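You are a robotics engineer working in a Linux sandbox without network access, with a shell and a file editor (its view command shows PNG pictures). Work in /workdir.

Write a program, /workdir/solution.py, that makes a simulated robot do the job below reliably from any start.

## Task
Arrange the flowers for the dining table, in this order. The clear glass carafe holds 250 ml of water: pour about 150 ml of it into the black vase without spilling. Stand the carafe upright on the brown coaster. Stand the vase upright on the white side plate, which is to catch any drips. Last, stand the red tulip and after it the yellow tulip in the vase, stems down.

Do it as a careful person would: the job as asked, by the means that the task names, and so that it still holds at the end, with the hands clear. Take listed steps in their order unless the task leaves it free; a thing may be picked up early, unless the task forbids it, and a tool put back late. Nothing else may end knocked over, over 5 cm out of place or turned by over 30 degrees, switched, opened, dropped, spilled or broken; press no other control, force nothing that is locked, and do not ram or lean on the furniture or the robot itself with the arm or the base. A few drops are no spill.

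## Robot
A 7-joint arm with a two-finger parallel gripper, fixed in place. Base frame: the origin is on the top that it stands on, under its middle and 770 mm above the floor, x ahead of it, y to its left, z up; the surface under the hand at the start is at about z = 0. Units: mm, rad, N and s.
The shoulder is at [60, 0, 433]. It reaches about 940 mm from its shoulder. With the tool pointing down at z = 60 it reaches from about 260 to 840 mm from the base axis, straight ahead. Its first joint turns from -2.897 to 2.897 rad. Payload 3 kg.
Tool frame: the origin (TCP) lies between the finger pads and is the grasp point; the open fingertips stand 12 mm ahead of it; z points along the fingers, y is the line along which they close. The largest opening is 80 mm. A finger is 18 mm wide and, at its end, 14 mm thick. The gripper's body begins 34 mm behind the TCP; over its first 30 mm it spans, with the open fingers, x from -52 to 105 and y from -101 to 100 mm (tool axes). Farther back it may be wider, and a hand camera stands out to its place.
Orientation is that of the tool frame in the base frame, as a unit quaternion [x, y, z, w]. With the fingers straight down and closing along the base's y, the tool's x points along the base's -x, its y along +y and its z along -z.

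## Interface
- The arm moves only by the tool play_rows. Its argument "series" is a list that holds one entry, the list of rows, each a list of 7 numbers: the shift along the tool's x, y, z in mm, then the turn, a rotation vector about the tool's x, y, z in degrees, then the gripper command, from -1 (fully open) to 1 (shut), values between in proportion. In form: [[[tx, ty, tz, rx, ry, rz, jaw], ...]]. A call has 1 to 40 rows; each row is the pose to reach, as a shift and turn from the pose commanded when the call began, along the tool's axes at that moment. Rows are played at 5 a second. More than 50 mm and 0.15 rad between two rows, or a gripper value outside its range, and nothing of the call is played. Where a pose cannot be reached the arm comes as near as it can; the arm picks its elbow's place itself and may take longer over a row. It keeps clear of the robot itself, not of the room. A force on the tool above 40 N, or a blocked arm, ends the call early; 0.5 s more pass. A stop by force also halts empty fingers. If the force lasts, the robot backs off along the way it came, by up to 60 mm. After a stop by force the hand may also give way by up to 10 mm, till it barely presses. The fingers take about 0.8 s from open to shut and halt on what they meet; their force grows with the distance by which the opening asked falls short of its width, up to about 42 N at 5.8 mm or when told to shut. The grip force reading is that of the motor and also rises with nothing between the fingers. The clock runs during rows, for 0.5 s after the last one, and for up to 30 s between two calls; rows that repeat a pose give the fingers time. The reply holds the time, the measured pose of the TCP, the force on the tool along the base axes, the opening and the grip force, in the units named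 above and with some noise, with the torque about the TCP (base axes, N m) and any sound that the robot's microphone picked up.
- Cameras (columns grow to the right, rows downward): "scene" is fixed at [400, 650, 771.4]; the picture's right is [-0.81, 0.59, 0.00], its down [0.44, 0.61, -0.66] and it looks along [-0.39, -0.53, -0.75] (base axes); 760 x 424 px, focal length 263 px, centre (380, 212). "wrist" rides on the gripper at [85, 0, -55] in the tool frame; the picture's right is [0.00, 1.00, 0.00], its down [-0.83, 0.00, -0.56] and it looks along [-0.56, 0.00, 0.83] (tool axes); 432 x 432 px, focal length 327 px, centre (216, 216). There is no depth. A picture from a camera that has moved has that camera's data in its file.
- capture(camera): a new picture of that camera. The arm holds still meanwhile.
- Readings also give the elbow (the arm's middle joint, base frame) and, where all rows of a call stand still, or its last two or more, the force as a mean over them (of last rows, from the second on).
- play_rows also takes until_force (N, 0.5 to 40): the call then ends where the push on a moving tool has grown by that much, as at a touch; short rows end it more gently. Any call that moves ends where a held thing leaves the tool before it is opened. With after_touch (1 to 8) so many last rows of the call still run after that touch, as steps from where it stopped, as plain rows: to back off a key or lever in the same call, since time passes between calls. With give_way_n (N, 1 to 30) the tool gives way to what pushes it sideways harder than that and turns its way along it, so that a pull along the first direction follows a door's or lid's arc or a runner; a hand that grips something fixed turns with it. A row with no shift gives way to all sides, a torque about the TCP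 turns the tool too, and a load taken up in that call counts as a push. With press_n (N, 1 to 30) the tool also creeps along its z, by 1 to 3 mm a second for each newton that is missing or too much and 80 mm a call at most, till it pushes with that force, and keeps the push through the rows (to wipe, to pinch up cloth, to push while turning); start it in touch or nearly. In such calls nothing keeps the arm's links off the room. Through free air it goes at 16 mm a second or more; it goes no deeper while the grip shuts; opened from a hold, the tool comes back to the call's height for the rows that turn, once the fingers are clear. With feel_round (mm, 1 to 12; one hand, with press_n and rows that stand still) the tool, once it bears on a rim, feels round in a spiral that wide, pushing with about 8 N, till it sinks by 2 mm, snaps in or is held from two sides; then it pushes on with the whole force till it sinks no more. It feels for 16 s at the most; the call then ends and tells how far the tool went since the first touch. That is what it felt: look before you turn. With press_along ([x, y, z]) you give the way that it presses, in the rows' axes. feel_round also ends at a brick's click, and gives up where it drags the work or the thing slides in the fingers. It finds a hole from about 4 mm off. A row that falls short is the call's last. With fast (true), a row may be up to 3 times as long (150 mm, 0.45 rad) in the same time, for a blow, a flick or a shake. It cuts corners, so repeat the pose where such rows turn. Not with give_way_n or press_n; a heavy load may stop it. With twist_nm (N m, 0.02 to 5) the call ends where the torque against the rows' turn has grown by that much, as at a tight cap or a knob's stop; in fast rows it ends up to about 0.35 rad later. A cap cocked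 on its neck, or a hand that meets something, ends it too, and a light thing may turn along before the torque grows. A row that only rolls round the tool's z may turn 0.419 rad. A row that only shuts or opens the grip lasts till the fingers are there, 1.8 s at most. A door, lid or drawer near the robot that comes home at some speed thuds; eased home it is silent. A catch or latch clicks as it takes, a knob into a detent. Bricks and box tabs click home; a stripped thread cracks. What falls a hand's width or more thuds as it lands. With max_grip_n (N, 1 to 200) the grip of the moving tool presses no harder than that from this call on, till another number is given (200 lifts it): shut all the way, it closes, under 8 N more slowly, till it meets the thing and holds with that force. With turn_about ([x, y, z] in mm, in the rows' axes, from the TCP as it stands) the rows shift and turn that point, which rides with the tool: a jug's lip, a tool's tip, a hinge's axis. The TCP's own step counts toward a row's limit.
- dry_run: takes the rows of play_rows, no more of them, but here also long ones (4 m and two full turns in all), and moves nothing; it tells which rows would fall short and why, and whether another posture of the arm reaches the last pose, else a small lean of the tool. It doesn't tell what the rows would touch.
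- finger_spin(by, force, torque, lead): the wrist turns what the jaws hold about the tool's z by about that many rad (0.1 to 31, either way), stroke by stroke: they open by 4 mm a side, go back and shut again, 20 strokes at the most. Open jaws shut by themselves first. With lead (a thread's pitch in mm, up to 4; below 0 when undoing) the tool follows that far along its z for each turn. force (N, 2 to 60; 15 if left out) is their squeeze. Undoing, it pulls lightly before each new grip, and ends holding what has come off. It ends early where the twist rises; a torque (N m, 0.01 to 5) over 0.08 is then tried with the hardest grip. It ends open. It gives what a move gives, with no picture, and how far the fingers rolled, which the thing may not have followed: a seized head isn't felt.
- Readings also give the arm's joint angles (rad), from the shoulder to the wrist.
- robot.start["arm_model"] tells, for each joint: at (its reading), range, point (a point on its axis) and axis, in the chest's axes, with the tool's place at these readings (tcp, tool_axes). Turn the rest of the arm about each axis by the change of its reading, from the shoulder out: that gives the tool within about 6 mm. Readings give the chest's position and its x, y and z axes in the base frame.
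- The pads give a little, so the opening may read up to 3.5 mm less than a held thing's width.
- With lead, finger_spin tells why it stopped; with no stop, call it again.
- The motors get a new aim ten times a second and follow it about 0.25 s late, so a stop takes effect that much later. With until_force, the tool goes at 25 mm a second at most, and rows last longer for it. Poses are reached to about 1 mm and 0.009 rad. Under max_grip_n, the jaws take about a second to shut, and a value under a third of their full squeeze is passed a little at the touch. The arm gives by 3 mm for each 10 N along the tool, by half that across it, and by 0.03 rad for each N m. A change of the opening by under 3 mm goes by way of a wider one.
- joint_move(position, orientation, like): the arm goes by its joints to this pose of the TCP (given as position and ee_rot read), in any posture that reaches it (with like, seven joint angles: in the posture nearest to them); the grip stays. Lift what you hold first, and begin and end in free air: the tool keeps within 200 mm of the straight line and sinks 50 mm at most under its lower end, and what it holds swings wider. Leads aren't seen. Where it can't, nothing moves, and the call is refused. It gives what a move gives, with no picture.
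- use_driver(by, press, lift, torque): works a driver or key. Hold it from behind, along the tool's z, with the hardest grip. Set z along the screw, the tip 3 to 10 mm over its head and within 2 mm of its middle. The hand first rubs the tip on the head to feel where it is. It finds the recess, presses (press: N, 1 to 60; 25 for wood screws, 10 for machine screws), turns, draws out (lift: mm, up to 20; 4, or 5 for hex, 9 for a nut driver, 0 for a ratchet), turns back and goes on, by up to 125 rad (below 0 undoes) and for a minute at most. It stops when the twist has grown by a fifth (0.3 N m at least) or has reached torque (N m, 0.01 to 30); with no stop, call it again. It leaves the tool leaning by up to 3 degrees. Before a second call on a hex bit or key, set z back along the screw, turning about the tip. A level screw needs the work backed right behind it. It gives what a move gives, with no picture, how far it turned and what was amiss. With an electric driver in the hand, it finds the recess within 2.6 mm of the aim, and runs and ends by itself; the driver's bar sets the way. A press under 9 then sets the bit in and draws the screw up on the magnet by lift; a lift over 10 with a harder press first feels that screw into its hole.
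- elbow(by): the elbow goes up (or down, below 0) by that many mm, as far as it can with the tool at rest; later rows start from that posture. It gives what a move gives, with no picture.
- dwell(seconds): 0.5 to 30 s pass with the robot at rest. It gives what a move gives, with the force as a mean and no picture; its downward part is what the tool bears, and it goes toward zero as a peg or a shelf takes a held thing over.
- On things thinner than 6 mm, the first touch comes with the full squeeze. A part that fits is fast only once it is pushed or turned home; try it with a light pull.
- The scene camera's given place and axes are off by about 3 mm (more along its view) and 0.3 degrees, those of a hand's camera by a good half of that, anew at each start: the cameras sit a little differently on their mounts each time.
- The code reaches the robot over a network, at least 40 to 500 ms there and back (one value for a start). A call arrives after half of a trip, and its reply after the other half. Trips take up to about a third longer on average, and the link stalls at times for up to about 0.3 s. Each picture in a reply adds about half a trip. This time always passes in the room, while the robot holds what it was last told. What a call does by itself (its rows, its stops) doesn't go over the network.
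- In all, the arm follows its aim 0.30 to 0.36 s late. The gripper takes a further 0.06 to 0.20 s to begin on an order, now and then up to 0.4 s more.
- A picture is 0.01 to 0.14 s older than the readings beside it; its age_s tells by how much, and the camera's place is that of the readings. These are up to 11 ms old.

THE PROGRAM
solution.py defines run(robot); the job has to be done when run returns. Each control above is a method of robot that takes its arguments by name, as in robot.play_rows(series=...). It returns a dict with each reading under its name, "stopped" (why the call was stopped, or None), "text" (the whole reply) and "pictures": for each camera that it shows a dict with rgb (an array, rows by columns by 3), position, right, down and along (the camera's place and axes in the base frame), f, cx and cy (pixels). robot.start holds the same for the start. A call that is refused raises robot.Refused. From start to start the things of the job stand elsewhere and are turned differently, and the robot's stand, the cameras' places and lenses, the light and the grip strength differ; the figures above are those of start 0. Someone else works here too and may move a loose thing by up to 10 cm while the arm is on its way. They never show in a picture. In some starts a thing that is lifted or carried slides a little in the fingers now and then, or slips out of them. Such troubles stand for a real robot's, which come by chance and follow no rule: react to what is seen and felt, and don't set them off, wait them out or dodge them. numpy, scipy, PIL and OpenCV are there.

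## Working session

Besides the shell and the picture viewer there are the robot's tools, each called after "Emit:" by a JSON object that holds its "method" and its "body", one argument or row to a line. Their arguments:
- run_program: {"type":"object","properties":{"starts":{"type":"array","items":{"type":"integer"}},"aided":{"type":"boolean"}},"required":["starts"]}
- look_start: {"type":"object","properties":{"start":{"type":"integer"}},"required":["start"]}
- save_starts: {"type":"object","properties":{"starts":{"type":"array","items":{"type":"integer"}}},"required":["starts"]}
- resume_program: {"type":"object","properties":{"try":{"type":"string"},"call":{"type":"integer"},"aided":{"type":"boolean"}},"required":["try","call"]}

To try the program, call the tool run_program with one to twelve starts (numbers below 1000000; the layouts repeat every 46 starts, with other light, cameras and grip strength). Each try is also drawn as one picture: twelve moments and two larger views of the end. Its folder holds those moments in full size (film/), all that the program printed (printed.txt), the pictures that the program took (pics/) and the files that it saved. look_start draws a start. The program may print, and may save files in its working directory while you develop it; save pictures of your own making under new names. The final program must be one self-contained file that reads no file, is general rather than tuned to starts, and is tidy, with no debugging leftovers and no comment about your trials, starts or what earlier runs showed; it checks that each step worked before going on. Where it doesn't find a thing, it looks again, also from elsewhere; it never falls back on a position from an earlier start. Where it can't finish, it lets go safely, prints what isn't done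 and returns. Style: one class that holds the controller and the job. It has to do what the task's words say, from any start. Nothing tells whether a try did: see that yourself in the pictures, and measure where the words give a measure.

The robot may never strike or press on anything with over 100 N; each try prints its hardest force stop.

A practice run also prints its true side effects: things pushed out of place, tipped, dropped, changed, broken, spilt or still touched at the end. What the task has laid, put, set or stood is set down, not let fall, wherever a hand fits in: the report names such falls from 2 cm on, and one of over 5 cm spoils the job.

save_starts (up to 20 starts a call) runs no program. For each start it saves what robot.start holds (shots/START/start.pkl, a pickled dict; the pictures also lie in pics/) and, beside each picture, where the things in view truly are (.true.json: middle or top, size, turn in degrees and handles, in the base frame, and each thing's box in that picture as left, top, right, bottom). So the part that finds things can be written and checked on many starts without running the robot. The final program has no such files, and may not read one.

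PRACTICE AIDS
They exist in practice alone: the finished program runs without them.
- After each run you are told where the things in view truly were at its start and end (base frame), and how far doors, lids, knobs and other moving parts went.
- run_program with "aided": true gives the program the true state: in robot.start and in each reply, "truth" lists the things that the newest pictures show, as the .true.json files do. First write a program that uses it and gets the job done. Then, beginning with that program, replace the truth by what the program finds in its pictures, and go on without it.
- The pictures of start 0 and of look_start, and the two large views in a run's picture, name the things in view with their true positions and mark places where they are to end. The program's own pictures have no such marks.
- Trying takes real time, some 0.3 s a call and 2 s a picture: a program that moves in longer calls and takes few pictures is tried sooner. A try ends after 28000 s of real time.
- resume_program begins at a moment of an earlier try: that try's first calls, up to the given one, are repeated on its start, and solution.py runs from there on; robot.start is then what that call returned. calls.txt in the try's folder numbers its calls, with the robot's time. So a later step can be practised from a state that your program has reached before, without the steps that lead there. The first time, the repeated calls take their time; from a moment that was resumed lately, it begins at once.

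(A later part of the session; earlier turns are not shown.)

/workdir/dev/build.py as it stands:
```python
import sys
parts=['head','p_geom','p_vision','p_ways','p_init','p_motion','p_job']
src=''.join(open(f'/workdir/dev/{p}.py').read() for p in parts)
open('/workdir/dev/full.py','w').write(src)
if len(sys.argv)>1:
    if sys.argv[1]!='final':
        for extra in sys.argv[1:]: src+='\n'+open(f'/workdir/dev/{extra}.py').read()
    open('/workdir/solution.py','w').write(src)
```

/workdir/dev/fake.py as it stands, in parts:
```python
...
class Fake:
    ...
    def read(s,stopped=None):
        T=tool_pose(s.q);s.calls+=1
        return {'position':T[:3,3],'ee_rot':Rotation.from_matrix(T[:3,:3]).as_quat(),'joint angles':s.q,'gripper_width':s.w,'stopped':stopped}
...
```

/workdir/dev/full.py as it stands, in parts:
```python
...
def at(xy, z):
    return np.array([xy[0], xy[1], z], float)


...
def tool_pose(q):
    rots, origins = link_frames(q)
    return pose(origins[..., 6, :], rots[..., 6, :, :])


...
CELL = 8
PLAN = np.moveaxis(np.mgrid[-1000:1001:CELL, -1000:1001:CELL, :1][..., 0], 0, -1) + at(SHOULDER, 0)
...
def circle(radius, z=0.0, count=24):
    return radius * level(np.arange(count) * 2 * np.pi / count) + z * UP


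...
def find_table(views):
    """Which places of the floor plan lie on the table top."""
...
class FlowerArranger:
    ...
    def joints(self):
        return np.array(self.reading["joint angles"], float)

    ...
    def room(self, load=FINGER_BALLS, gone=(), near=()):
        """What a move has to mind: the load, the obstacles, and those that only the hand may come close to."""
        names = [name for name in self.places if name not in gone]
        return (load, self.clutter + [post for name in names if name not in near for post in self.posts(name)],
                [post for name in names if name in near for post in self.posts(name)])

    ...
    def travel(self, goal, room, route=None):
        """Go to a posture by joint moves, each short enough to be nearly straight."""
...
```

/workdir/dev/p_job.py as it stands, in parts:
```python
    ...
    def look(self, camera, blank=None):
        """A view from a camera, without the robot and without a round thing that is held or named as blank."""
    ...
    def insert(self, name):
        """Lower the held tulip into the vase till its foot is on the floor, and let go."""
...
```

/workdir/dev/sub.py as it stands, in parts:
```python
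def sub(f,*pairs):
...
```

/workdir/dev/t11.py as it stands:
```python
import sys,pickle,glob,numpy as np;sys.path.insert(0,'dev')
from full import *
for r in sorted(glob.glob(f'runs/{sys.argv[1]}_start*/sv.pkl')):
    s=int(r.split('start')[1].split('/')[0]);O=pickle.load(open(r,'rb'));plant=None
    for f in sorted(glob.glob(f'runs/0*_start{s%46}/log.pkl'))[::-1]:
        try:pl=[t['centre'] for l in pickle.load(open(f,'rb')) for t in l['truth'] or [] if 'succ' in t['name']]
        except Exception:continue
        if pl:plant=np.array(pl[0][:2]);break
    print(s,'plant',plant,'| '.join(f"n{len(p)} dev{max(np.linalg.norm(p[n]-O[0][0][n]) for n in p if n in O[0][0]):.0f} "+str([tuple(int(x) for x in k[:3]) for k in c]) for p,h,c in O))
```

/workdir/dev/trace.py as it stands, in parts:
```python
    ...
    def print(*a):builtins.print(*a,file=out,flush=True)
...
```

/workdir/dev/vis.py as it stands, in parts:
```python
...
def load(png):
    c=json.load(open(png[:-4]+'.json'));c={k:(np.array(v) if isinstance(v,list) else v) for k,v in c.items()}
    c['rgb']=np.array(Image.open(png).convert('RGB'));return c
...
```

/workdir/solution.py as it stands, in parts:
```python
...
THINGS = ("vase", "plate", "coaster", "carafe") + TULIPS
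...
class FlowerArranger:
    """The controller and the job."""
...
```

```bash
cd /workdir/dev; cat > /tmp/ed.py <<'E'
from sub import sub
sub('p_job',(('    def survey(self, names, attempt):','        self.table = find_table(views)\n'),'''    def sweep(self, attempt):
        """Views from high up, out to either side for as long as the hand stays over the table and so off the walls."""
        views = []
        for side in (1, -1) if self.joints[0] > 0 else (-1, 1):
            for i, azimuth in enumerate(side * np.array([0.35, 1.05, 1.75]) * (1 - 0.1 * attempt)):
                q = np.array([azimuth, -0.15 + 0.2 * attempt, 0, 1.67 - 0.22 * attempt, 0, 2.0 + 0.06 * attempt, 0])
                below = np.linalg.norm(PLAN - at(tool_pose(q[None])[0, :3, 3], 0), axis=2) < 110
                if i and not find_table(views)[below].any():
                    break
                self.travel(q, self.room())
                views.append(self.look("wrist"))
            views.append(self.look("scene"))
        return views

    def survey(self, names, attempt):
        """Look the whole table over, and take the likeliest place for each of names."""
        views = self.sweep(attempt)
'''))
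E
cat sub.py; python3 -c "import sys;sys.path.insert(0,'.');exec(open('/tmp/ed.py').read())"; sed -n 10,48p p_job.py
```

```text
def sub(f,*pairs):
    f='/workdir/dev/'+f+'.py';s=open(f).read()
    for a,b in pairs:
        if isinstance(a,tuple):
            i=s.index(a[0]);k=s.index(a[1],i+1) if a[1] else len(s);s=s[:i]+b+s[k:]
            continue
        assert s.count(a)==1,(s.count(a),a)
        s=s.replace(a,b)
    open(f,'w').write(s)
            load = load_of(self.held["name"], self.held["hold"])
        return make_view(picture, self.joints, self.reading["gripper_width"], load)

    def sweep(self, attempt):
        """Views from high up, out to either side for as long as the hand stays over the table and so off the walls."""
        views = []
        for side in (1, -1) if self.joints[0] > 0 else (-1, 1):
            for i, azimuth in enumerate(side * np.array([0.35, 1.05, 1.75]) * (1 - 0.1 * attempt)):
                q = np.array([azimuth, -0.15 + 0.2 * attempt, 0, 1.67 - 0.22 * attempt, 0, 2.0 + 0.06 * attempt, 0])
                below = np.linalg.norm(PLAN - at(tool_pose(q[None])[0, :3, 3], 0), axis=2) < 110
                if i and not find_table(views)[below].any():
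                    break
                self.travel(q, self.room())
                views.append(self.look("wrist"))
            views.append(self.look("scene"))
        return views

    def survey(self, names, attempt):
        """Look the whole table over, and take the likeliest place for each of names."""
        views = self.sweep(attempt)
        self.table = find_table(views)
        if not self.table.any():
            raise RuntimeError("found no table")
        for name in names:
            area = ndimage.binary_dilation(self.table, iterations=18) if attempt and name in TULIPS else self.table
            self.votes[name] = np.zeros(area.shape)
            self.votes[name][area] = evidence(views, name, PLAN[area], 8)
            self.places.pop(name, None)
            if self.guess(name):
                self.locate(views, name, 15)
        known = [(x, y, z, radius + 10) for name in self.places for x, y, radius, bottom, top in self.posts(name)
                 for z in np.arange(bottom + 10, top + 5, 30)]
        self.clutter = find_clutter(views, self.table, np.reshape(known, (-1, 4)))
        outward, corners = circle(1, count=16)[:, :2], np.array([SHOULDER, *self.places.values()])[:, :2]
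        self.bounds = np.c_[outward, (corners @ outward.T).max(0) + 430]

    def guess(self, name):
        """Take the place that the last survey favours for a thing, never the same one twice; False if there is none."""
        votes = self.votes.get(name, np.zeros(1))
```

```bash
cd /workdir; cat > dev/sv.py <<'E'
def run(robot):
    import pickle
    j=FlowerArranger(robot);out=[];tabs=[]
    sweep=j.sweep
    def counted(a):
        v=sweep(a);tabs.append([round(float(np.arctan2(w['eye'][1],w['eye'][0])),2) for w in v]);return v
    j.sweep=counted
    for a in range(3):
        j.survey(THINGS,a);out.append((dict(j.places),dict(j.headings),list(j.clutter)));tabs.append(j.table)
    pickle.dump(out,open('sv.pkl','wb'));pickle.dump(tabs,open('tabs.pkl','wb'))
E
python3 dev/build.py sv
```

```text
(no output)
```

Emit:
{"method": "run_program", "body": {
  "starts": [44,0,1,2,3,4,5,6,7,8,9,10]
}}

```text
start 44: the program ran to its end; ended at 51 s after 37 calls; force stops 0; side effects: none; picture: runs/033_start44/film.png
truly, at the start (base frame, mm): carafe middle [299.0, 80.0, 125.0], turned 33.0 degrees; vase middle [501.0, -95.0, 100.0], turned 69.0 degrees; coaster middle [131.0, -302.0, 3.0], turned 74.0 degrees; side plate top [658.0, -384.0, 6.0], turned 21.0 degrees; tulip middle [480.0, 170.0, 8.0], turned 45.0 degrees; tulip middle [558.0, 248.0, 9.0], turned 45.0 degrees
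truly, at the end (base frame, mm): carafe middle [299.0, 80.0, 125.0], turned 33.0 degrees; vase middle [501.0, -95.0, 100.0], turned 69.0 degrees; coaster middle [131.0, -302.0, 3.0], turned 74.0 degrees; side plate top [658.0, -384.0, 6.0], turned 21.0 degrees; tulip middle [480.0, 170.0, 8.0], turned 45.0 degrees; tulip middle [558.0, 248.0, 9.0], turned 45.0 degrees

start 0: the program ran to its end; ended at 68 s after 47 calls; force stops 0; side effects: none; picture: runs/033_start0/film.png
truly, at the start (base frame, mm): carafe middle [447.0, 385.0, 125.0], turned 135.0 degrees; vase middle [342.0, 187.0, 100.0], turned -123.0 degrees; coaster middle [46.0, 342.0, 3.0], turned -127.0 degrees; side plate top [235.0, -100.0, 6.0], turned 51.0 degrees; tulip middle [665.0, 156.0, 8.0], turned -45.0 degrees; tulip middle [744.0, 78.0, 9.0], turned -45.0 degrees
truly, at the end (base frame, mm): carafe middle [447.0, 385.0, 125.0], turned 135.0 degrees; vase middle [342.0, 187.0, 100.0], turned -123.0 degrees; coaster middle [46.0, 342.0, 3.0], turned -127.0 degrees; side plate top [235.0, -100.0, 6.0], turned 51.0 degrees; tulip middle [665.0, 156.0, 8.0], turned -45.0 degrees; tulip middle [744.0, 78.0, 9.0], turned -45.0 degrees

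start 1: the program ran to its end; ended at 42 s after 34 calls; force stops 0; side effects: none; picture: runs/033_start1/film.png
truly, at the start (base frame, mm): carafe middle [524.0, 348.0, 125.0], turned 5.0 degrees; vase middle [288.0, 292.0, 100.0], turned -114.0 degrees; coaster middle [345.0, 495.0, 3.0], turned 44.0 degrees; side plate top [47.0, 309.0, 6.0], turned -135.0 degrees; tulip middle [531.0, 90.0, 8.0], turned -90.0 degrees; tulip middle [531.0, -21.0, 9.0], turned -90.0 degrees
truly, at the end (base frame, mm): carafe middle [524.0, 348.0, 125.0], turned 5.0 degrees; vase middle [288.0, 292.0, 100.0], turned -114.0 degrees; coaster middle [345.0, 495.0, 3.0], turned 44.0 degrees; side plate top [47.0, 309.0, 6.0], turned -135.0 degrees; tulip middle [531.0, 90.0, 8.0], turned -90.0 degrees; tulip middle [531.0, -21.0, 9.0], turned -90.0 degrees

start 2: the program ran to its end; ended at 60 s after 38 calls; force stops 0; side effects: none; picture: runs/033_start2/film.png
truly, at the start (base frame, mm): carafe middle [304.0, 136.0, 125.0], turned 45.0 degrees; vase middle [443.0, 25.0, 100.0], turned -168.0 degrees; coaster middle [370.0, -388.0, 3.0], turned -117.0 degrees; side plate top [687.0, -206.0, 6.0], turned 165.0 degrees; tulip middle [480.0, 241.0, 8.0], turned 45.0 degrees; tulip middle [559.0, 319.0, 9.0], turned 45.0 degrees
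truly, at the end (base frame, mm): carafe middle [304.0, 136.0, 125.0], turned 45.0 degrees; vase middle [443.0, 25.0, 100.0], turned -168.0 degrees; coaster middle [370.0, -388.0, 3.0], turned -117.0 degrees; side plate top [687.0, -206.0, 6.0], turned 165.0 degrees; tulip middle [480.0, 241.0, 8.0], turned 45.0 degrees; tulip middle [559.0, 319.0, 9.0], turned 45.0 degrees

start 3: the program ran to its end; ended at 51 s after 33 calls; force stops 0; side effects: none; picture: runs/033_start3/film.png
truly, at the start (base frame, mm): carafe middle [353.0, 144.0, 125.0], turned 78.0 degrees; vase middle [223.0, 355.0, 100.0], turned 11.0 degrees; coaster middle [547.0, 12.0, 3.0], turned -27.0 degrees; side plate top [481.0, 437.0, 6.0], turned -178.0 degrees; tulip middle [169.0, 510.0, 8.0], turned 90.0 degrees; tulip middle [169.0, 621.0, 9.0], turned 90.0 degrees
truly, at the end (base frame, mm): carafe middle [353.0, 144.0, 125.0], turned 78.0 degrees; vase middle [223.0, 355.0, 100.0], turned 11.0 degrees; coaster middle [547.0, 12.0, 3.0], turned -27.0 degrees; side plate top [481.0, 437.0, 6.0], turned -178.0 degrees; tulip middle [169.0, 510.0, 8.0], turned 90.0 degrees; tulip middle [169.0, 621.0, 9.0], turned 90.0 degrees

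start 4: the program ran to its end; ended at 52 s after 40 calls; force stops 0; side effects: none; picture: runs/033_start4/film.png
truly, at the start (base frame, mm): carafe middle [530.0, 532.0, 125.0], turned -27.0 degrees; vase middle [520.0, -107.0, 100.0], turned -127.0 degrees; coaster middle [295.0, 302.0, 3.0], turned 153.0 degrees; side plate top [293.0, 18.0, 6.0], turned -139.0 degrees; tulip middle [807.0, 85.0, 8.0], turned -45.0 degrees; tulip middle [885.0, 7.0, 9.0], turned -45.0 degrees
truly, at the end (base frame, mm): carafe middle [530.0, 532.0, 125.0], turned -27.0 degrees; vase middle [520.0, -107.0, 100.0], turned -127.0 degrees; coaster middle [295.0, 302.0, 3.0], turned 153.0 degrees; side plate top [293.0, 18.0, 6.0], turned -139.0 degrees; tulip middle [807.0, 85.0, 8.0], turned -45.0 degrees; tulip middle [885.0, 7.0, 9.0], turned -45.0 degrees

start 5: the program ran to its end; ended at 48 s after 33 calls; force stops 0; side effects: none; picture: runs/033_start5/film.png
truly, at the start (base frame, mm): carafe middle [284.0, 458.0, 125.0], turned 35.0 degrees; vase middle [484.0, 316.0, 100.0], turned 102.0 degrees; coaster middle [102.0, 565.0, 3.0], turned 149.0 degrees; side plate top [40.0, 299.0, 6.0], turned -22.0 degrees; tulip middle [531.0, 90.0, 8.0], turned -90.0 degrees; tulip middle [531.0, -21.0, 9.0], turned -90.0 degrees
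truly, at the end (base frame, mm): carafe middle [284.0, 458.0, 125.0], turned 35.0 degrees; vase middle [484.0, 316.0, 100.0], turned 102.0 degrees; coaster middle [102.0, 565.0, 3.0], turned 149.0 degrees; side plate top [40.0, 299.0, 6.0], turned -22.0 degrees; tulip middle [531.0, 90.0, 8.0], turned -90.0 degrees; tulip middle [531.0, -21.0, 9.0], turned -90.0 degrees

start 6: the program ran to its end; ended at 44 s after 33 calls; force stops 0; side effects: none; picture: runs/033_start6/film.png
truly, at the start (base frame, mm): carafe middle [176.0, 378.0, 125.0], turned -61.0 degrees; vase middle [347.0, 326.0, 100.0], turned 5.0 degrees; coaster middle [383.0, 171.0, 3.0], turned -24.0 degrees; side plate top [629.0, 306.0, 6.0], turned -171.0 degrees; tulip middle [169.0, 510.0, 8.0], turned 90.0 degrees; vase top [347.0, 326.0, 8.0], turned 5.0 degrees; tulip middle [169.0, 621.0, 9.0], turned 90.0 degrees
truly, at the end (base frame, mm): carafe middle [176.0, 378.0, 125.0], turned -61.0 degrees; vase middle [347.0, 326.0, 100.0], turned 5.0 degrees; coaster middle [383.0, 171.0, 3.0], turned -24.0 degrees; side plate top [629.0, 306.0, 6.0], turned -171.0 degrees; tulip middle [169.0, 510.0, 8.0], turned 90.0 degrees; tulip middle [169.0, 621.0, 9.0], turned 90.0 degrees

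start 7: the program ran to its end; ended at 56 s after 44 calls; force stops 0; side effects: none; picture: runs/033_start7/film.png
truly, at the start (base frame, mm): carafe middle [631.0, 254.0, 125.0], turned -114.0 degrees; vase middle [495.0, 163.0, 100.0], turned 28.0 degrees; coaster middle [132.0, 302.0, 3.0], turned 58.0 degrees; side plate top [311.0, -140.0, 6.0], turned 59.0 degrees; tulip middle [736.0, 86.0, 8.0], turned -45.0 degrees; tulip middle [814.0, 8.0, 9.0], turned -45.0 degrees
truly, at the end (base frame, mm): carafe middle [631.0, 254.0, 125.0], turned -114.0 degrees; vase middle [495.0, 163.0, 100.0], turned 28.0 degrees; coaster middle [132.0, 302.0, 3.0], turned 58.0 degrees; side plate top [311.0, -140.0, 6.0], turned 59.0 degrees; tulip middle [736.0, 86.0, 8.0], turned -45.0 degrees; tulip middle [814.0, 8.0, 9.0], turned -45.0 degrees

start 8: the program ran to its end; ended at 53 s after 33 calls; force stops 0; side effects: none; picture: runs/033_start8/film.png
truly, at the start (base frame, mm): carafe middle [640.0, 454.0, 125.0], turned 114.0 degrees; vase middle [468.0, 290.0, 100.0], turned 102.0 degrees; coaster middle [295.0, 413.0, 3.0], turned 111.0 degrees; side plate top [50.0, 306.0, 6.0], turned 55.0 degrees; tulip middle [531.0, 90.0, 8.0], turned -90.0 degrees; tulip middle [531.0, -21.0, 9.0], turned -90.0 degrees
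truly, at the end (base frame, mm): carafe middle [640.0, 454.0, 125.0], turned 114.0 degrees; vase middle [468.0, 290.0, 100.0], turned 102.0 degrees; coaster middle [295.0, 413.0, 3.0], turned 111.0 degrees; side plate top [50.0, 306.0, 6.0], turned 55.0 degrees; tulip middle [531.0, 90.0, 8.0], turned -90.0 degrees; tulip middle [531.0, -21.0, 9.0], turned -90.0 degrees

start 9: the program ran to its end; ended at 60 s after 40 calls; force stops 0; side effects: none; picture: runs/033_start9/film.png
truly, at the start (base frame, mm): carafe middle [516.0, -181.0, 125.0], turned -4.0 degrees; vase middle [470.0, 40.0, 100.0], turned -19.0 degrees; coaster middle [559.0, 308.0, 3.0], turned 178.0 degrees; side plate top [277.0, 222.0, 6.0], turned 27.0 degrees; tulip middle [439.0, -312.0, 8.0], turned -135.0 degrees; tulip middle [361.0, -390.0, 9.0], turned -135.0 degrees
truly, at the end (base frame, mm): carafe middle [516.0, -181.0, 125.0], turned -4.0 degrees; vase middle [470.0, 40.0, 100.0], turned -19.0 degrees; coaster middle [559.0, 308.0, 3.0], turned 178.0 degrees; side plate top [277.0, 222.0, 6.0], turned 27.0 degrees; tulip middle [439.0, -312.0, 8.0], turned -135.0 degrees; tulip middle [361.0, -390.0, 9.0], turned -135.0 degrees

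start 10: the program ran to its end; ended at 54 s after 40 calls; force stops 0; side effects: none; picture: runs/033_start10/film.png
truly, at the start (base frame, mm): carafe middle [822.0, -131.0, 125.0], turned -140.0 degrees; vase middle [439.0, 33.0, 100.0], turned 93.0 degrees; coaster middle [613.0, 296.0, 3.0], turned -36.0 degrees; side plate top [286.0, 195.0, 6.0], turned -54.0 degrees; tulip middle [439.0, -312.0, 8.0], turned -135.0 degrees; tulip middle [361.0, -390.0, 9.0], turned -135.0 degrees
truly, at the end (base frame, mm): carafe middle [822.0, -131.0, 125.0], turned -140.0 degrees; vase middle [439.0, 33.0, 100.0], turned 93.0 degrees; coaster middle [613.0, 296.0, 3.0], turned -36.0 degrees; side plate top [286.0, 195.0, 6.0], turned -54.0 degrees; tulip middle [439.0, -312.0, 8.0], turned -135.0 degrees; tulip middle [361.0, -390.0, 9.0], turned -135.0 degrees
```

```bash
cd /workdir; cat > dev/t12.py <<'E'
import sys,pickle,glob,numpy as np;sys.path.insert(0,'dev')
from full import *
tiles=[]
for r in sorted(glob.glob(f'runs/{sys.argv[1]}_start*/tabs.pkl'),key=lambda r:int(r.split('start')[1].split('/')[0])):
    s=int(r.split('start')[1].split('/')[0]);T=pickle.load(open(r,'rb'));O=pickle.load(open(r.replace('tabs','sv'),'rb'))
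    print(s,[len(a)-2 for a in T[::2]],T[0][:-1])
    im=np.stack([T[1],T[3],T[5]],-1).astype(np.uint8)*150
    px=lambda p:(int((p[1]-PLAN[0,0,1])/CELL),int((p[0]-PLAN[0,0,0])/CELL))
    for p in O[0][0].values():cv2.circle(im,px(p),3,(255,255,255),-1)
    for k,o in enumerate(O):
        for c in o[2]:cv2.circle(im,px(c),int(c[2]/CELL),[(255,0,0),(0,255,0),(0,0,255)][k],1)
    cv2.circle(im,px((0,0)),4,(0,255,255),-1)
    im=im[::-1,::-1].copy();cv2.putText(im,str(s),(3,240),0,.7,(255,255,255),2);tiles.append(im)
while len(tiles)%6:tiles.append(tiles[0]*0)
cv2.imwrite('/tmp/tabs.png',np.vstack([np.hstack(tiles[i:i+6]) for i in range(0,len(tiles),6)]))
E
python3 dev/t12.py 033; python3 dev/t11.py 033 | cut -c1-230
```

```text
0 [6, 6, 6] [0.3, 0.92, 1.58, 1.02, -0.3, -0.92, -1.58]
1 [4, 4, 4] [0.3, 0.92, 1.59, 1.02, -0.3]
2 [4, 5, 5] [0.3, 0.92, 1.16, -0.3, -0.92]
3 [4, 4, 4] [0.3, 0.92, 1.58, 1.24, -0.3]
4 [5, 5, 5] [0.3, 0.92, 1.02, -0.3, -0.92, -1.58]
5 [4, 4, 4] [0.3, 0.92, 1.58, 0.9, -0.3]
6 [4, 4, 4] [0.3, 0.92, 1.58, 1.49, -0.3]
7 [5, 6, 6] [-0.3, -0.92, -1.58, 1.02, 0.3, 0.92]
8 [4, 4, 4] [0.3, 0.92, 1.58, 0.9, -0.3]
9 [5, 5, 5] [0.3, 0.92, 1.58, 1.47, -0.3, -0.92]
10 [5, 5, 5] [0.3, 0.92, 1.58, -1.16, -0.3, -0.92]
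44 [4, 5, 5] [0.3, 0.92, 1.24, -0.3, -0.92]
0 plant [   3. -270.] n6 dev0 [(4, -256, 100)]| n6 dev1 [(4, -256, 104)]| n6 dev2 [(12, -256, 98)]
1 plant [-253.  279.] n6 dev0 [(-260, 272, 111)]| n6 dev1 [(-268, 272, 118), (-364, 248, 73)]| n6 dev1 [(-284, 264, 113), (-204, 304, 72)]
10 plant [ 13. 351.] n6 dev0 [(12, 344, 104)]| n6 dev4 [(20, 344, 104)]| n6 dev3 [(12, 344, 108)]
2 plant [ 907. -422.] n6 dev0 [(868, -400, 88)]| n6 dev2 [(868, -400, 88)]| n6 dev3 [(876, -400, 83)]
3 plant None n6 dev0 [(900, 336, 80)]| n6 dev2 [(900, 336, 80)]| n6 dev3 [(900, 336, 80)]
4 plant [ 144. -341.] n6 dev0 [(156, -328, 100)]| n6 dev1 [(156, -328, 98)]| n6 dev1 [(148, -328, 104)]
44 plant None n6 dev0 [(860, -448, 75)]| n6 dev1 [(860, -448, 75)]| n6 dev3 [(860, -448, 75)]
5 plant [-253.  279.] n6 dev0 [(-268, 280, 112)]| n6 dev0 [(-268, 272, 115)]| n6 dev1 [(-276, 272, 118)]
6 plant [939. 343.] n6 dev0 [(900, 336, 86)]| n6 dev1 [(900, 336, 86)]| n6 dev1 [(900, 336, 86)]
7 plant [  74. -341.] n6 dev0 [(84, -336, 104)]| n6 dev1 [(84, -336, 104)]| n6 dev2 [(76, -336, 104)]
8 plant [-253.  279.] n6 dev0 [(-252, 280, 111)]| n6 dev1 [(-260, 272, 112), (-348, 264, 80)]| n6 dev1 [(-284, 272, 113), (-204, 312, 72)]
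9 plant [ 13. 351.] n6 dev0 [(20, 344, 104)]| n6 dev2 [(28, 328, 90)]| n6 dev6 [(12, 344, 108)]
```

View /tmp/tabs.png

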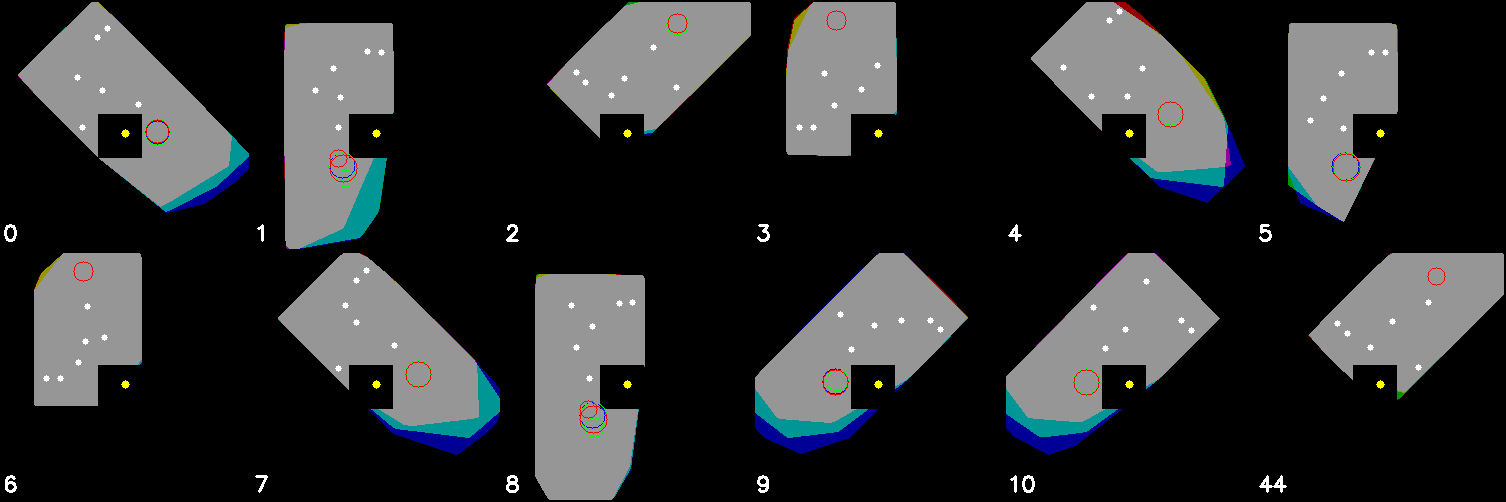

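Emit:
{"method": "run_program", "body": {
  "starts": [11,12,13,14,15,16,17,18,19,20,21,22]
}}

```text
start 11: the program ran to its end; ended at 59 s after 47 calls; force stops 0; side effects: none; picture: runs/034_start11/film.png
truly, at the start (base frame, mm): carafe middle [584.0, 481.0, 125.0], turned -49.0 degrees; vase middle [478.0, 126.0, 100.0], turned -44.0 degrees; coaster middle [370.0, 476.0, 3.0], turned -50.0 degrees; side plate top [373.0, -81.0, 6.0], turned 170.0 degrees; tulip middle [736.0, 156.0, 8.0], turned -45.0 degrees; tulip middle [814.0, 78.0, 9.0], turned -45.0 degrees
truly, at the end (base frame, mm): carafe middle [584.0, 481.0, 125.0], turned -49.0 degrees; vase middle [478.0, 126.0, 100.0], turned -44.0 degrees; coaster middle [370.0, 476.0, 3.0], turned -50.0 degrees; side plate top [373.0, -81.0, 6.0], turned 170.0 degrees; tulip middle [736.0, 156.0, 8.0], turned -45.0 degrees; tulip middle [814.0, 78.0, 9.0], turned -45.0 degrees

start 12: the program ran to its end; ended at 51 s after 40 calls; force stops 0; side effects: none; picture: runs/034_start12/film.png
truly, at the start (base frame, mm): carafe middle [648.0, 101.0, 125.0], turned 160.0 degrees; vase middle [348.0, 255.0, 100.0], turned -110.0 degrees; coaster middle [493.0, 509.0, 3.0], turned 49.0 degrees; tulip middle [298.0, -170.0, 8.0], turned -135.0 degrees; vase top [348.0, 255.0, 8.0], turned -110.0 degrees; tulip middle [219.0, -248.0, 9.0], turned -135.0 degrees
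truly, at the end (base frame, mm): tulip middle [298.0, -170.0, 8.0], turned -135.0 degrees; tulip middle [219.0, -248.0, 9.0], turned -135.0 degrees

start 13: the program ran to its end; ended at 59 s after 40 calls; force stops 0; side effects: none; picture: runs/034_start13/film.png
truly, at the start (base frame, mm): carafe middle [634.0, -128.0, 125.0], turned 67.0 degrees; vase middle [494.0, -62.0, 100.0], turned -44.0 degrees; coaster middle [511.0, 334.0, 3.0], turned -52.0 degrees; side plate top [255.0, 249.0, 6.0], turned 80.0 degrees; tulip middle [439.0, -312.0, 8.0], turned -135.0 degrees; tulip middle [361.0, -390.0, 9.0], turned -135.0 degrees
truly, at the end (base frame, mm): carafe middle [634.0, -128.0, 125.0], turned 67.0 degrees; vase middle [494.0, -62.0, 100.0], turned -44.0 degrees; coaster middle [511.0, 334.0, 3.0], turned -52.0 degrees; side plate top [255.0, 249.0, 6.0], turned 80.0 degrees; tulip middle [439.0, -312.0, 8.0], turned -135.0 degrees; tulip middle [361.0, -390.0, 9.0], turned -135.0 degrees

start 14: the program ran to its end; ended at 68 s after 47 calls; force stops 0; side effects: none; picture: runs/034_start14/film.png
truly, at the start (base frame, mm): carafe middle [400.0, 502.0, 125.0], turned -161.0 degrees; vase middle [392.0, 226.0, 100.0], turned 171.0 degrees; coaster middle [82.0, 235.0, 3.0], turned 82.0 degrees; side plate top [230.0, -138.0, 6.0], turned -9.0 degrees; tulip middle [665.0, 156.0, 8.0], turned -45.0 degrees; tulip middle [743.0, 78.0, 9.0], turned -45.0 degrees
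truly, at the end (base frame, mm): carafe middle [400.0, 502.0, 125.0], turned -161.0 degrees; vase middle [392.0, 226.0, 100.0], turned 171.0 degrees; coaster middle [82.0, 235.0, 3.0], turned 82.0 degrees; side plate top [230.0, -138.0, 6.0], turned -9.0 degrees; tulip middle [665.0, 156.0, 8.0], turned -45.0 degrees; tulip middle [743.0, 78.0, 9.0], turned -45.0 degrees

start 15: the program ran to its end; ended at 40 s after 33 calls; force stops 0; side effects: none; picture: runs/034_start15/film.png
truly, at the start (base frame, mm): carafe middle [707.0, -182.0, 125.0], turned -102.0 degrees; vase middle [460.0, -310.0, 100.0], turned 139.0 degrees; coaster middle [360.0, -136.0, 3.0], turned -96.0 degrees; side plate top [55.0, -300.0, 6.0], turned -68.0 degrees; tulip middle [531.0, -510.0, 8.0], turned -90.0 degrees; tulip middle [531.0, -621.0, 9.0], turned -90.0 degrees
truly, at the end (base frame, mm): carafe middle [707.0, -182.0, 125.0], turned -102.0 degrees; vase middle [460.0, -310.0, 100.0], turned 139.0 degrees; coaster middle [360.0, -136.0, 3.0], turned -96.0 degrees; side plate top [55.0, -300.0, 6.0], turned -68.0 degrees; tulip middle [531.0, -510.0, 8.0], turned -90.0 degrees; tulip middle [531.0, -621.0, 9.0], turned -90.0 degrees

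start 16: the program ran to its end; ended at 82 s after 48 calls; force stops 0; side effects: none; picture: runs/034_start16/film.png
truly, at the start (base frame, mm): carafe middle [256.0, 688.0, 125.0], turned -149.0 degrees; vase middle [305.0, 527.0, 100.0], turned 99.0 degrees; coaster middle [129.0, 413.0, 3.0], turned 48.0 degrees; side plate top [359.0, 87.0, 6.0], turned -70.0 degrees; tulip middle [510.0, 531.0, 8.0], turned 0.0 degrees; vase top [305.0, 527.0, 8.0], turned 99.0 degrees; tulip middle [621.0, 531.0, 9.0], turned 0.0 degrees
truly, at the end (base frame, mm): carafe middle [256.0, 688.0, 125.0], turned -149.0 degrees; vase middle [305.0, 527.0, 100.0], turned 99.0 degrees; coaster middle [129.0, 413.0, 3.0], turned 48.0 degrees; side plate top [359.0, 87.0, 6.0], turned -70.0 degrees; tulip middle [510.0, 531.0, 8.0], turned 0.0 degrees; vase top [305.0, 527.0, 8.0], turned 99.0 degrees; tulip middle [621.0, 531.0, 9.0], turned 0.0 degrees

start 17: the program ran to its end; ended at 47 s after 33 calls; force stops 0; side effects: none; picture: runs/034_start17/film.png
truly, at the start (base frame, mm): carafe middle [492.0, 243.0, 125.0], turned -97.0 degrees; vase middle [331.0, 253.0, 100.0], turned 162.0 degrees; coaster middle [268.0, 461.0, 3.0], turned 130.0 degrees; side plate top [-2.0, 336.0, 6.0], turned -160.0 degrees; tulip middle [481.0, 90.0, 8.0], turned -90.0 degrees; tulip middle [481.0, -21.0, 9.0], turned -90.0 degrees
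truly, at the end (base frame, mm): carafe middle [492.0, 243.0, 125.0], turned -97.0 degrees; vase middle [331.0, 253.0, 100.0], turned 162.0 degrees; coaster middle [268.0, 461.0, 3.0], turned 130.0 degrees; side plate top [-2.0, 336.0, 6.0], turned -160.0 degrees; tulip middle [481.0, 90.0, 8.0], turned -90.0 degrees; tulip middle [481.0, -21.0, 9.0], turned -90.0 degrees

start 18: the program ran to its end; ended at 71 s after 49 calls; force stops 0; side effects: none; picture: runs/034_start18/film.png
truly, at the start (base frame, mm): carafe middle [138.0, 575.0, 125.0], turned -70.0 degrees; vase middle [212.0, 387.0, 100.0], turned 51.0 degrees; coaster middle [15.0, 418.0, 3.0], turned 81.0 degrees; side plate top [323.0, 83.0, 6.0], turned 87.0 degrees; tulip middle [460.0, 581.0, 8.0], turned 0.0 degrees; tulip middle [571.0, 581.0, 9.0], turned 0.0 degrees
truly, at the end (base frame, mm): carafe middle [138.0, 575.0, 125.0], turned -70.0 degrees; vase middle [212.0, 387.0, 100.0], turned 51.0 degrees; coaster middle [15.0, 418.0, 3.0], turned 81.0 degrees; side plate top [323.0, 83.0, 6.0], turned 87.0 degrees; tulip middle [460.0, 581.0, 8.0], turned 0.0 degrees; tulip middle [571.0, 581.0, 9.0], turned 0.0 degrees

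start 19: the program ran to its end; ended at 50 s after 40 calls; force stops 0; side effects: none; picture: runs/034_start19/film.png
truly, at the start (base frame, mm): carafe middle [726.0, -155.0, 125.0], turned 115.0 degrees; vase middle [464.0, -114.0, 100.0], turned 54.0 degrees; coaster middle [589.0, 172.0, 3.0], turned -26.0 degrees; side plate top [293.0, 197.0, 6.0], turned -180.0 degrees; tulip middle [439.0, -312.0, 8.0], turned -135.0 degrees; tulip middle [361.0, -390.0, 9.0], turned -135.0 degrees
truly, at the end (base frame, mm): carafe middle [726.0, -155.0, 125.0], turned 115.0 degrees; vase middle [464.0, -114.0, 100.0], turned 54.0 degrees; coaster middle [589.0, 172.0, 3.0], turned -26.0 degrees; side plate top [293.0, 197.0, 6.0], turned -180.0 degrees; tulip middle [439.0, -312.0, 8.0], turned -135.0 degrees; tulip middle [361.0, -390.0, 9.0], turned -135.0 degrees

start 20: the program ran to its end; ended at 57 s after 40 calls; force stops 0; side effects: none; picture: runs/034_start20/film.png
truly, at the start (base frame, mm): carafe middle [783.0, -30.0, 125.0], turned -94.0 degrees; vase middle [501.0, -151.0, 100.0], turned -46.0 degrees; coaster middle [760.0, 210.0, 3.0], turned -159.0 degrees; side plate top [426.0, 64.0, 6.0], turned 120.0 degrees; tulip middle [439.0, -312.0, 8.0], turned -135.0 degrees; tulip middle [361.0, -390.0, 9.0], turned -135.0 degrees
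truly, at the end (base frame, mm): carafe middle [783.0, -30.0, 125.0], turned -94.0 degrees; vase middle [501.0, -151.0, 100.0], turned -46.0 degrees; coaster middle [760.0, 210.0, 3.0], turned -159.0 degrees; side plate top [426.0, 64.0, 6.0], turned 120.0 degrees; tulip middle [439.0, -312.0, 8.0], turned -135.0 degrees; tulip middle [361.0, -390.0, 9.0], turned -135.0 degrees

start 21: the program ran to its end; ended at 63 s after 40 calls; force stops 0; side effects: none; picture: runs/034_start21/film.png
truly, at the start (base frame, mm): carafe middle [577.0, -158.0, 125.0], turned 9.0 degrees; vase middle [481.0, 110.0, 100.0], turned -103.0 degrees; coaster middle [586.0, 328.0, 3.0], turned 170.0 degrees; side plate top [326.0, 408.0, 6.0], turned 41.0 degrees; tulip middle [439.0, -312.0, 8.0], turned -135.0 degrees; vase top [481.0, 110.0, 8.0], turned -103.0 degrees; tulip middle [361.0, -390.0, 9.0], turned -135.0 degrees
truly, at the end (base frame, mm): carafe middle [577.0, -158.0, 125.0], turned 9.0 degrees; vase middle [481.0, 110.0, 100.0], turned -103.0 degrees; coaster middle [586.0, 328.0, 3.0], turned 170.0 degrees; side plate top [326.0, 408.0, 6.0], turned 41.0 degrees; tulip middle [439.0, -312.0, 8.0], turned -135.0 degrees; tulip middle [361.0, -390.0, 9.0], turned -135.0 degrees

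start 22: the program ran to its end; ended at 66 s after 40 calls; force stops 0; side effects: none; picture: runs/034_start22/film.png
truly, at the start (base frame, mm): carafe middle [617.0, -138.0, 125.0], turned 80.0 degrees; vase middle [418.0, 19.0, 100.0], turned 65.0 degrees; coaster middle [555.0, 270.0, 3.0], turned 42.0 degrees; side plate top [249.0, 284.0, 6.0], turned 38.0 degrees; tulip middle [439.0, -312.0, 8.0], turned -135.0 degrees; tulip middle [361.0, -390.0, 9.0], turned -135.0 degrees
truly, at the end (base frame, mm): carafe middle [617.0, -138.0, 125.0], turned 80.0 degrees; vase middle [418.0, 19.0, 100.0], turned 65.0 degrees; coaster middle [555.0, 270.0, 3.0], turned 42.0 degrees; side plate top [249.0, 284.0, 6.0], turned 38.0 degrees; tulip middle [439.0, -312.0, 8.0], turned -135.0 degrees; tulip middle [361.0, -390.0, 9.0], turned -135.0 degrees
```

Emit:
{"method": "run_program", "body": {
  "starts": [23,24,25,26,27,28,29,30,31,32,33]
}}

```text
start 23: the program ran to its end; ended at 60 s after 44 calls; force stops 0; side effects: none; picture: runs/035_start23/film.png
truly, at the start (base frame, mm): carafe middle [617.0, 234.0, 125.0], turned -61.0 degrees; vase middle [428.0, 143.0, 100.0], turned 147.0 degrees; coaster middle [342.0, 440.0, 3.0], turned -141.0 degrees; side plate top [325.0, -158.0, 6.0], turned -15.0 degrees; tulip middle [736.0, 86.0, 8.0], turned -45.0 degrees; tulip middle [814.0, 8.0, 9.0], turned -45.0 degrees
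truly, at the end (base frame, mm): carafe middle [617.0, 234.0, 125.0], turned -61.0 degrees; vase middle [428.0, 143.0, 100.0], turned 147.0 degrees; coaster middle [342.0, 440.0, 3.0], turned -141.0 degrees; side plate top [325.0, -158.0, 6.0], turned -15.0 degrees; tulip middle [736.0, 86.0, 8.0], turned -45.0 degrees; tulip middle [814.0, 8.0, 9.0], turned -45.0 degrees

start 24: the program ran to its end; ended at 53 s after 33 calls; force stops 0; side effects: none; picture: runs/035_start24/film.png
truly, at the start (base frame, mm): carafe middle [685.0, 589.0, 125.0], turned -126.0 degrees; vase middle [378.0, 247.0, 100.0], turned -14.0 degrees; coaster middle [301.0, 605.0, 3.0], turned -10.0 degrees; side plate top [4.0, 293.0, 6.0], turned 111.0 degrees; tulip middle [531.0, 90.0, 8.0], turned -90.0 degrees; tulip middle [531.0, -21.0, 9.0], turned -90.0 degrees
truly, at the end (base frame, mm): carafe middle [685.0, 589.0, 125.0], turned -126.0 degrees; vase middle [378.0, 247.0, 100.0], turned -14.0 degrees; coaster middle [301.0, 605.0, 3.0], turned -10.0 degrees; side plate top [4.0, 293.0, 6.0], turned 111.0 degrees; tulip middle [531.0, 90.0, 8.0], turned -90.0 degrees; tulip middle [531.0, -21.0, 9.0], turned -90.0 degrees

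start 25: the program ran to its end; ended at 60 s after 40 calls; force stops 0; side effects: none; picture: runs/035_start25/film.png
truly, at the start (base frame, mm): carafe middle [246.0, 262.0, 125.0], turned 89.0 degrees; vase middle [403.0, 27.0, 100.0], turned -172.0 degrees; coaster middle [298.0, -276.0, 3.0], turned 91.0 degrees; side plate top [646.0, -135.0, 6.0], turned -89.0 degrees; tulip middle [410.0, 312.0, 8.0], turned 45.0 degrees; vase top [403.0, 27.0, 8.0], turned -172.0 degrees; tulip middle [488.0, 390.0, 9.0], turned 45.0 degrees
truly, at the end (base frame, mm): carafe middle [246.0, 262.0, 125.0], turned 89.0 degrees; vase middle [403.0, 27.0, 100.0], turned -172.0 degrees; coaster middle [298.0, -276.0, 3.0], turned 91.0 degrees; side plate top [646.0, -135.0, 6.0], turned -89.0 degrees; tulip middle [410.0, 312.0, 8.0], turned 45.0 degrees; tulip middle [488.0, 390.0, 9.0], turned 45.0 degrees

start 26: the program ran to its end; ended at 63 s after 40 calls; force stops 0; side effects: none; picture: runs/035_start26/film.png
truly, at the start (base frame, mm): carafe middle [594.0, -17.0, 125.0], turned 121.0 degrees; vase middle [388.0, -83.0, 100.0], turned -45.0 degrees; coaster middle [532.0, 279.0, 3.0], turned 134.0 degrees; side plate top [253.0, 201.0, 6.0], turned 74.0 degrees; tulip middle [404.0, -276.0, 8.0], turned -135.0 degrees; tulip middle [326.0, -355.0, 9.0], turned -135.0 degrees
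truly, at the end (base frame, mm): carafe middle [594.0, -17.0, 125.0], turned 121.0 degrees; vase middle [388.0, -83.0, 100.0], turned -45.0 degrees; coaster middle [532.0, 279.0, 3.0], turned 134.0 degrees; side plate top [253.0, 201.0, 6.0], turned 74.0 degrees; tulip middle [404.0, -276.0, 8.0], turned -135.0 degrees; tulip middle [326.0, -355.0, 9.0], turned -135.0 degrees

start 27: the program ran to its end; ended at 39 s after 32 calls; force stops 0; side effects: none; picture: runs/035_start27/film.png
truly, at the start (base frame, mm): carafe middle [605.0, -3.0, 125.0], turned 61.0 degrees; vase middle [292.0, -285.0, 100.0], turned -130.0 degrees; coaster middle [342.0, 75.0, 3.0], turned 143.0 degrees; side plate top [16.0, -293.0, 6.0], turned -171.0 degrees; tulip middle [531.0, -510.0, 8.0], turned -90.0 degrees; tulip middle [531.0, -621.0, 9.0], turned -90.0 degrees
truly, at the end (base frame, mm): carafe middle [605.0, -3.0, 125.0], turned 61.0 degrees; vase middle [292.0, -285.0, 100.0], turned -130.0 degrees; coaster middle [342.0, 75.0, 3.0], turned 143.0 degrees; side plate top [16.0, -293.0, 6.0], turned -171.0 degrees; tulip middle [531.0, -510.0, 8.0], turned -90.0 degrees; tulip middle [531.0, -621.0, 9.0], turned -90.0 degrees

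start 28: the program ran to its end; ended at 44 s after 33 calls; force stops 0; side effects: none; picture: runs/035_start28/film.png
truly, at the start (base frame, mm): carafe middle [667.0, 88.0, 125.0], turned 166.0 degrees; vase middle [354.0, -234.0, 100.0], turned 176.0 degrees; coaster middle [338.0, 119.0, 3.0], turned 118.0 degrees; side plate top [99.0, -305.0, 6.0], turned -38.0 degrees; tulip middle [581.0, -460.0, 8.0], turned -90.0 degrees; tulip middle [581.0, -571.0, 9.0], turned -90.0 degrees
truly, at the end (base frame, mm): carafe middle [667.0, 88.0, 125.0], turned 166.0 degrees; vase middle [354.0, -234.0, 100.0], turned 176.0 degrees; coaster middle [338.0, 119.0, 3.0], turned 118.0 degrees; side plate top [99.0, -305.0, 6.0], turned -38.0 degrees; tulip middle [581.0, -460.0, 8.0], turned -90.0 degrees; tulip middle [581.0, -571.0, 9.0], turned -90.0 degrees

start 29: the program ran to its end; ended at 58 s after 45 calls; force stops 0; side effects: none; picture: runs/035_start29/film.png
truly, at the start (base frame, mm): carafe middle [641.0, 327.0, 125.0], turned 24.0 degrees; vase middle [520.0, 106.0, 100.0], turned 88.0 degrees; coaster middle [133.0, 284.0, 3.0], turned 58.0 degrees; side plate top [335.0, -126.0, 6.0], turned 119.0 degrees; tulip middle [736.0, 86.0, 8.0], turned -45.0 degrees; tulip middle [814.0, 8.0, 9.0], turned -45.0 degrees
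truly, at the end (base frame, mm): carafe middle [641.0, 327.0, 125.0], turned 24.0 degrees; vase middle [520.0, 106.0, 100.0], turned 88.0 degrees; coaster middle [133.0, 284.0, 3.0], turned 58.0 degrees; side plate top [335.0, -126.0, 6.0], turned 119.0 degrees; tulip middle [736.0, 86.0, 8.0], turned -45.0 degrees; tulip middle [814.0, 8.0, 9.0], turned -45.0 degrees

start 30: the program ran to its end; ended at 40 s after 33 calls; force stops 0; side effects: none; picture: runs/035_start30/film.png
truly, at the start (base frame, mm): carafe middle [435.0, 173.0, 125.0], turned 1.0 degrees; vase middle [575.0, 418.0, 100.0], turned -89.0 degrees; coaster middle [427.0, -10.0, 3.0], turned 140.0 degrees; side plate top [687.0, 178.0, 6.0], turned 96.0 degrees; tulip middle [219.0, 460.0, 8.0], turned 90.0 degrees; tulip middle [219.0, 571.0, 9.0], turned 90.0 degrees
truly, at the end (base frame, mm): carafe middle [435.0, 173.0, 125.0], turned 1.0 degrees; vase middle [575.0, 418.0, 100.0], turned -89.0 degrees; coaster middle [427.0, -10.0, 3.0], turned 140.0 degrees; side plate top [687.0, 178.0, 6.0], turned 96.0 degrees; tulip middle [219.0, 460.0, 8.0], turned 90.0 degrees; tulip middle [219.0, 571.0, 9.0], turned 90.0 degrees

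start 31: the program ran to its end; ended at 39 s after 32 calls; force stops 0; side effects: none; picture: runs/035_start31/film.png
truly, at the start (base frame, mm): carafe middle [632.0, 467.0, 125.0], turned -9.0 degrees; vase middle [284.0, 337.0, 100.0], turned 72.0 degrees; coaster middle [70.0, 631.0, 3.0], turned -64.0 degrees; side plate top [33.0, 287.0, 6.0], turned -1.0 degrees; tulip middle [481.0, 90.0, 8.0], turned -90.0 degrees; tulip middle [481.0, -21.0, 9.0], turned -90.0 degrees
truly, at the end (base frame, mm): carafe middle [632.0, 467.0, 125.0], turned -9.0 degrees; vase middle [284.0, 337.0, 100.0], turned 72.0 degrees; coaster middle [70.0, 631.0, 3.0], turned -64.0 degrees; side plate top [33.0, 287.0, 6.0], turned -1.0 degrees; tulip middle [481.0, 90.0, 8.0], turned -90.0 degrees; tulip middle [481.0, -21.0, 9.0], turned -90.0 degrees

start 32: the program ran to its end; ended at 51 s after 40 calls; force stops 0; side effects: none; picture: runs/035_start32/film.png
truly, at the start (base frame, mm): carafe middle [612.0, 96.0, 125.0], turned -29.0 degrees; vase middle [391.0, 33.0, 100.0], turned -26.0 degrees; coaster middle [402.0, 383.0, 3.0], turned 98.0 degrees; side plate top [49.0, 382.0, 6.0], turned -48.0 degrees; tulip middle [298.0, -170.0, 8.0], turned -135.0 degrees; tulip middle [219.0, -248.0, 9.0], turned -135.0 degrees
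truly, at the end (base frame, mm): carafe middle [612.0, 96.0, 125.0], turned -29.0 degrees; vase middle [391.0, 33.0, 100.0], turned -26.0 degrees; tulip middle [298.0, -170.0, 8.0], turned -135.0 degrees; tulip middle [219.0, -248.0, 9.0], turned -135.0 degrees

start 33: the program ran to its end; ended at 59 s after 40 calls; force stops 0; side effects: none; picture: runs/035_start33/film.png
truly, at the start (base frame, mm): carafe middle [455.0, 359.0, 125.0], turned 153.0 degrees; vase middle [525.0, 98.0, 100.0], turned -69.0 degrees; coaster middle [388.0, -23.0, 3.0], turned -114.0 degrees; side plate top [318.0, -283.0, 6.0], turned 70.0 degrees; tulip middle [736.0, 15.0, 8.0], turned -45.0 degrees; tulip middle [814.0, -63.0, 9.0], turned -45.0 degrees
truly, at the end (base frame, mm): carafe middle [455.0, 359.0, 125.0], turned 153.0 degrees; vase middle [525.0, 98.0, 100.0], turned -69.0 degrees; coaster middle [388.0, -23.0, 3.0], turned -114.0 degrees; side plate top [318.0, -283.0, 6.0], turned 70.0 degrees; tulip middle [736.0, 15.0, 8.0], turned -45.0 degrees; tulip middle [814.0, -63.0, 9.0], turned -45.0 degrees
```

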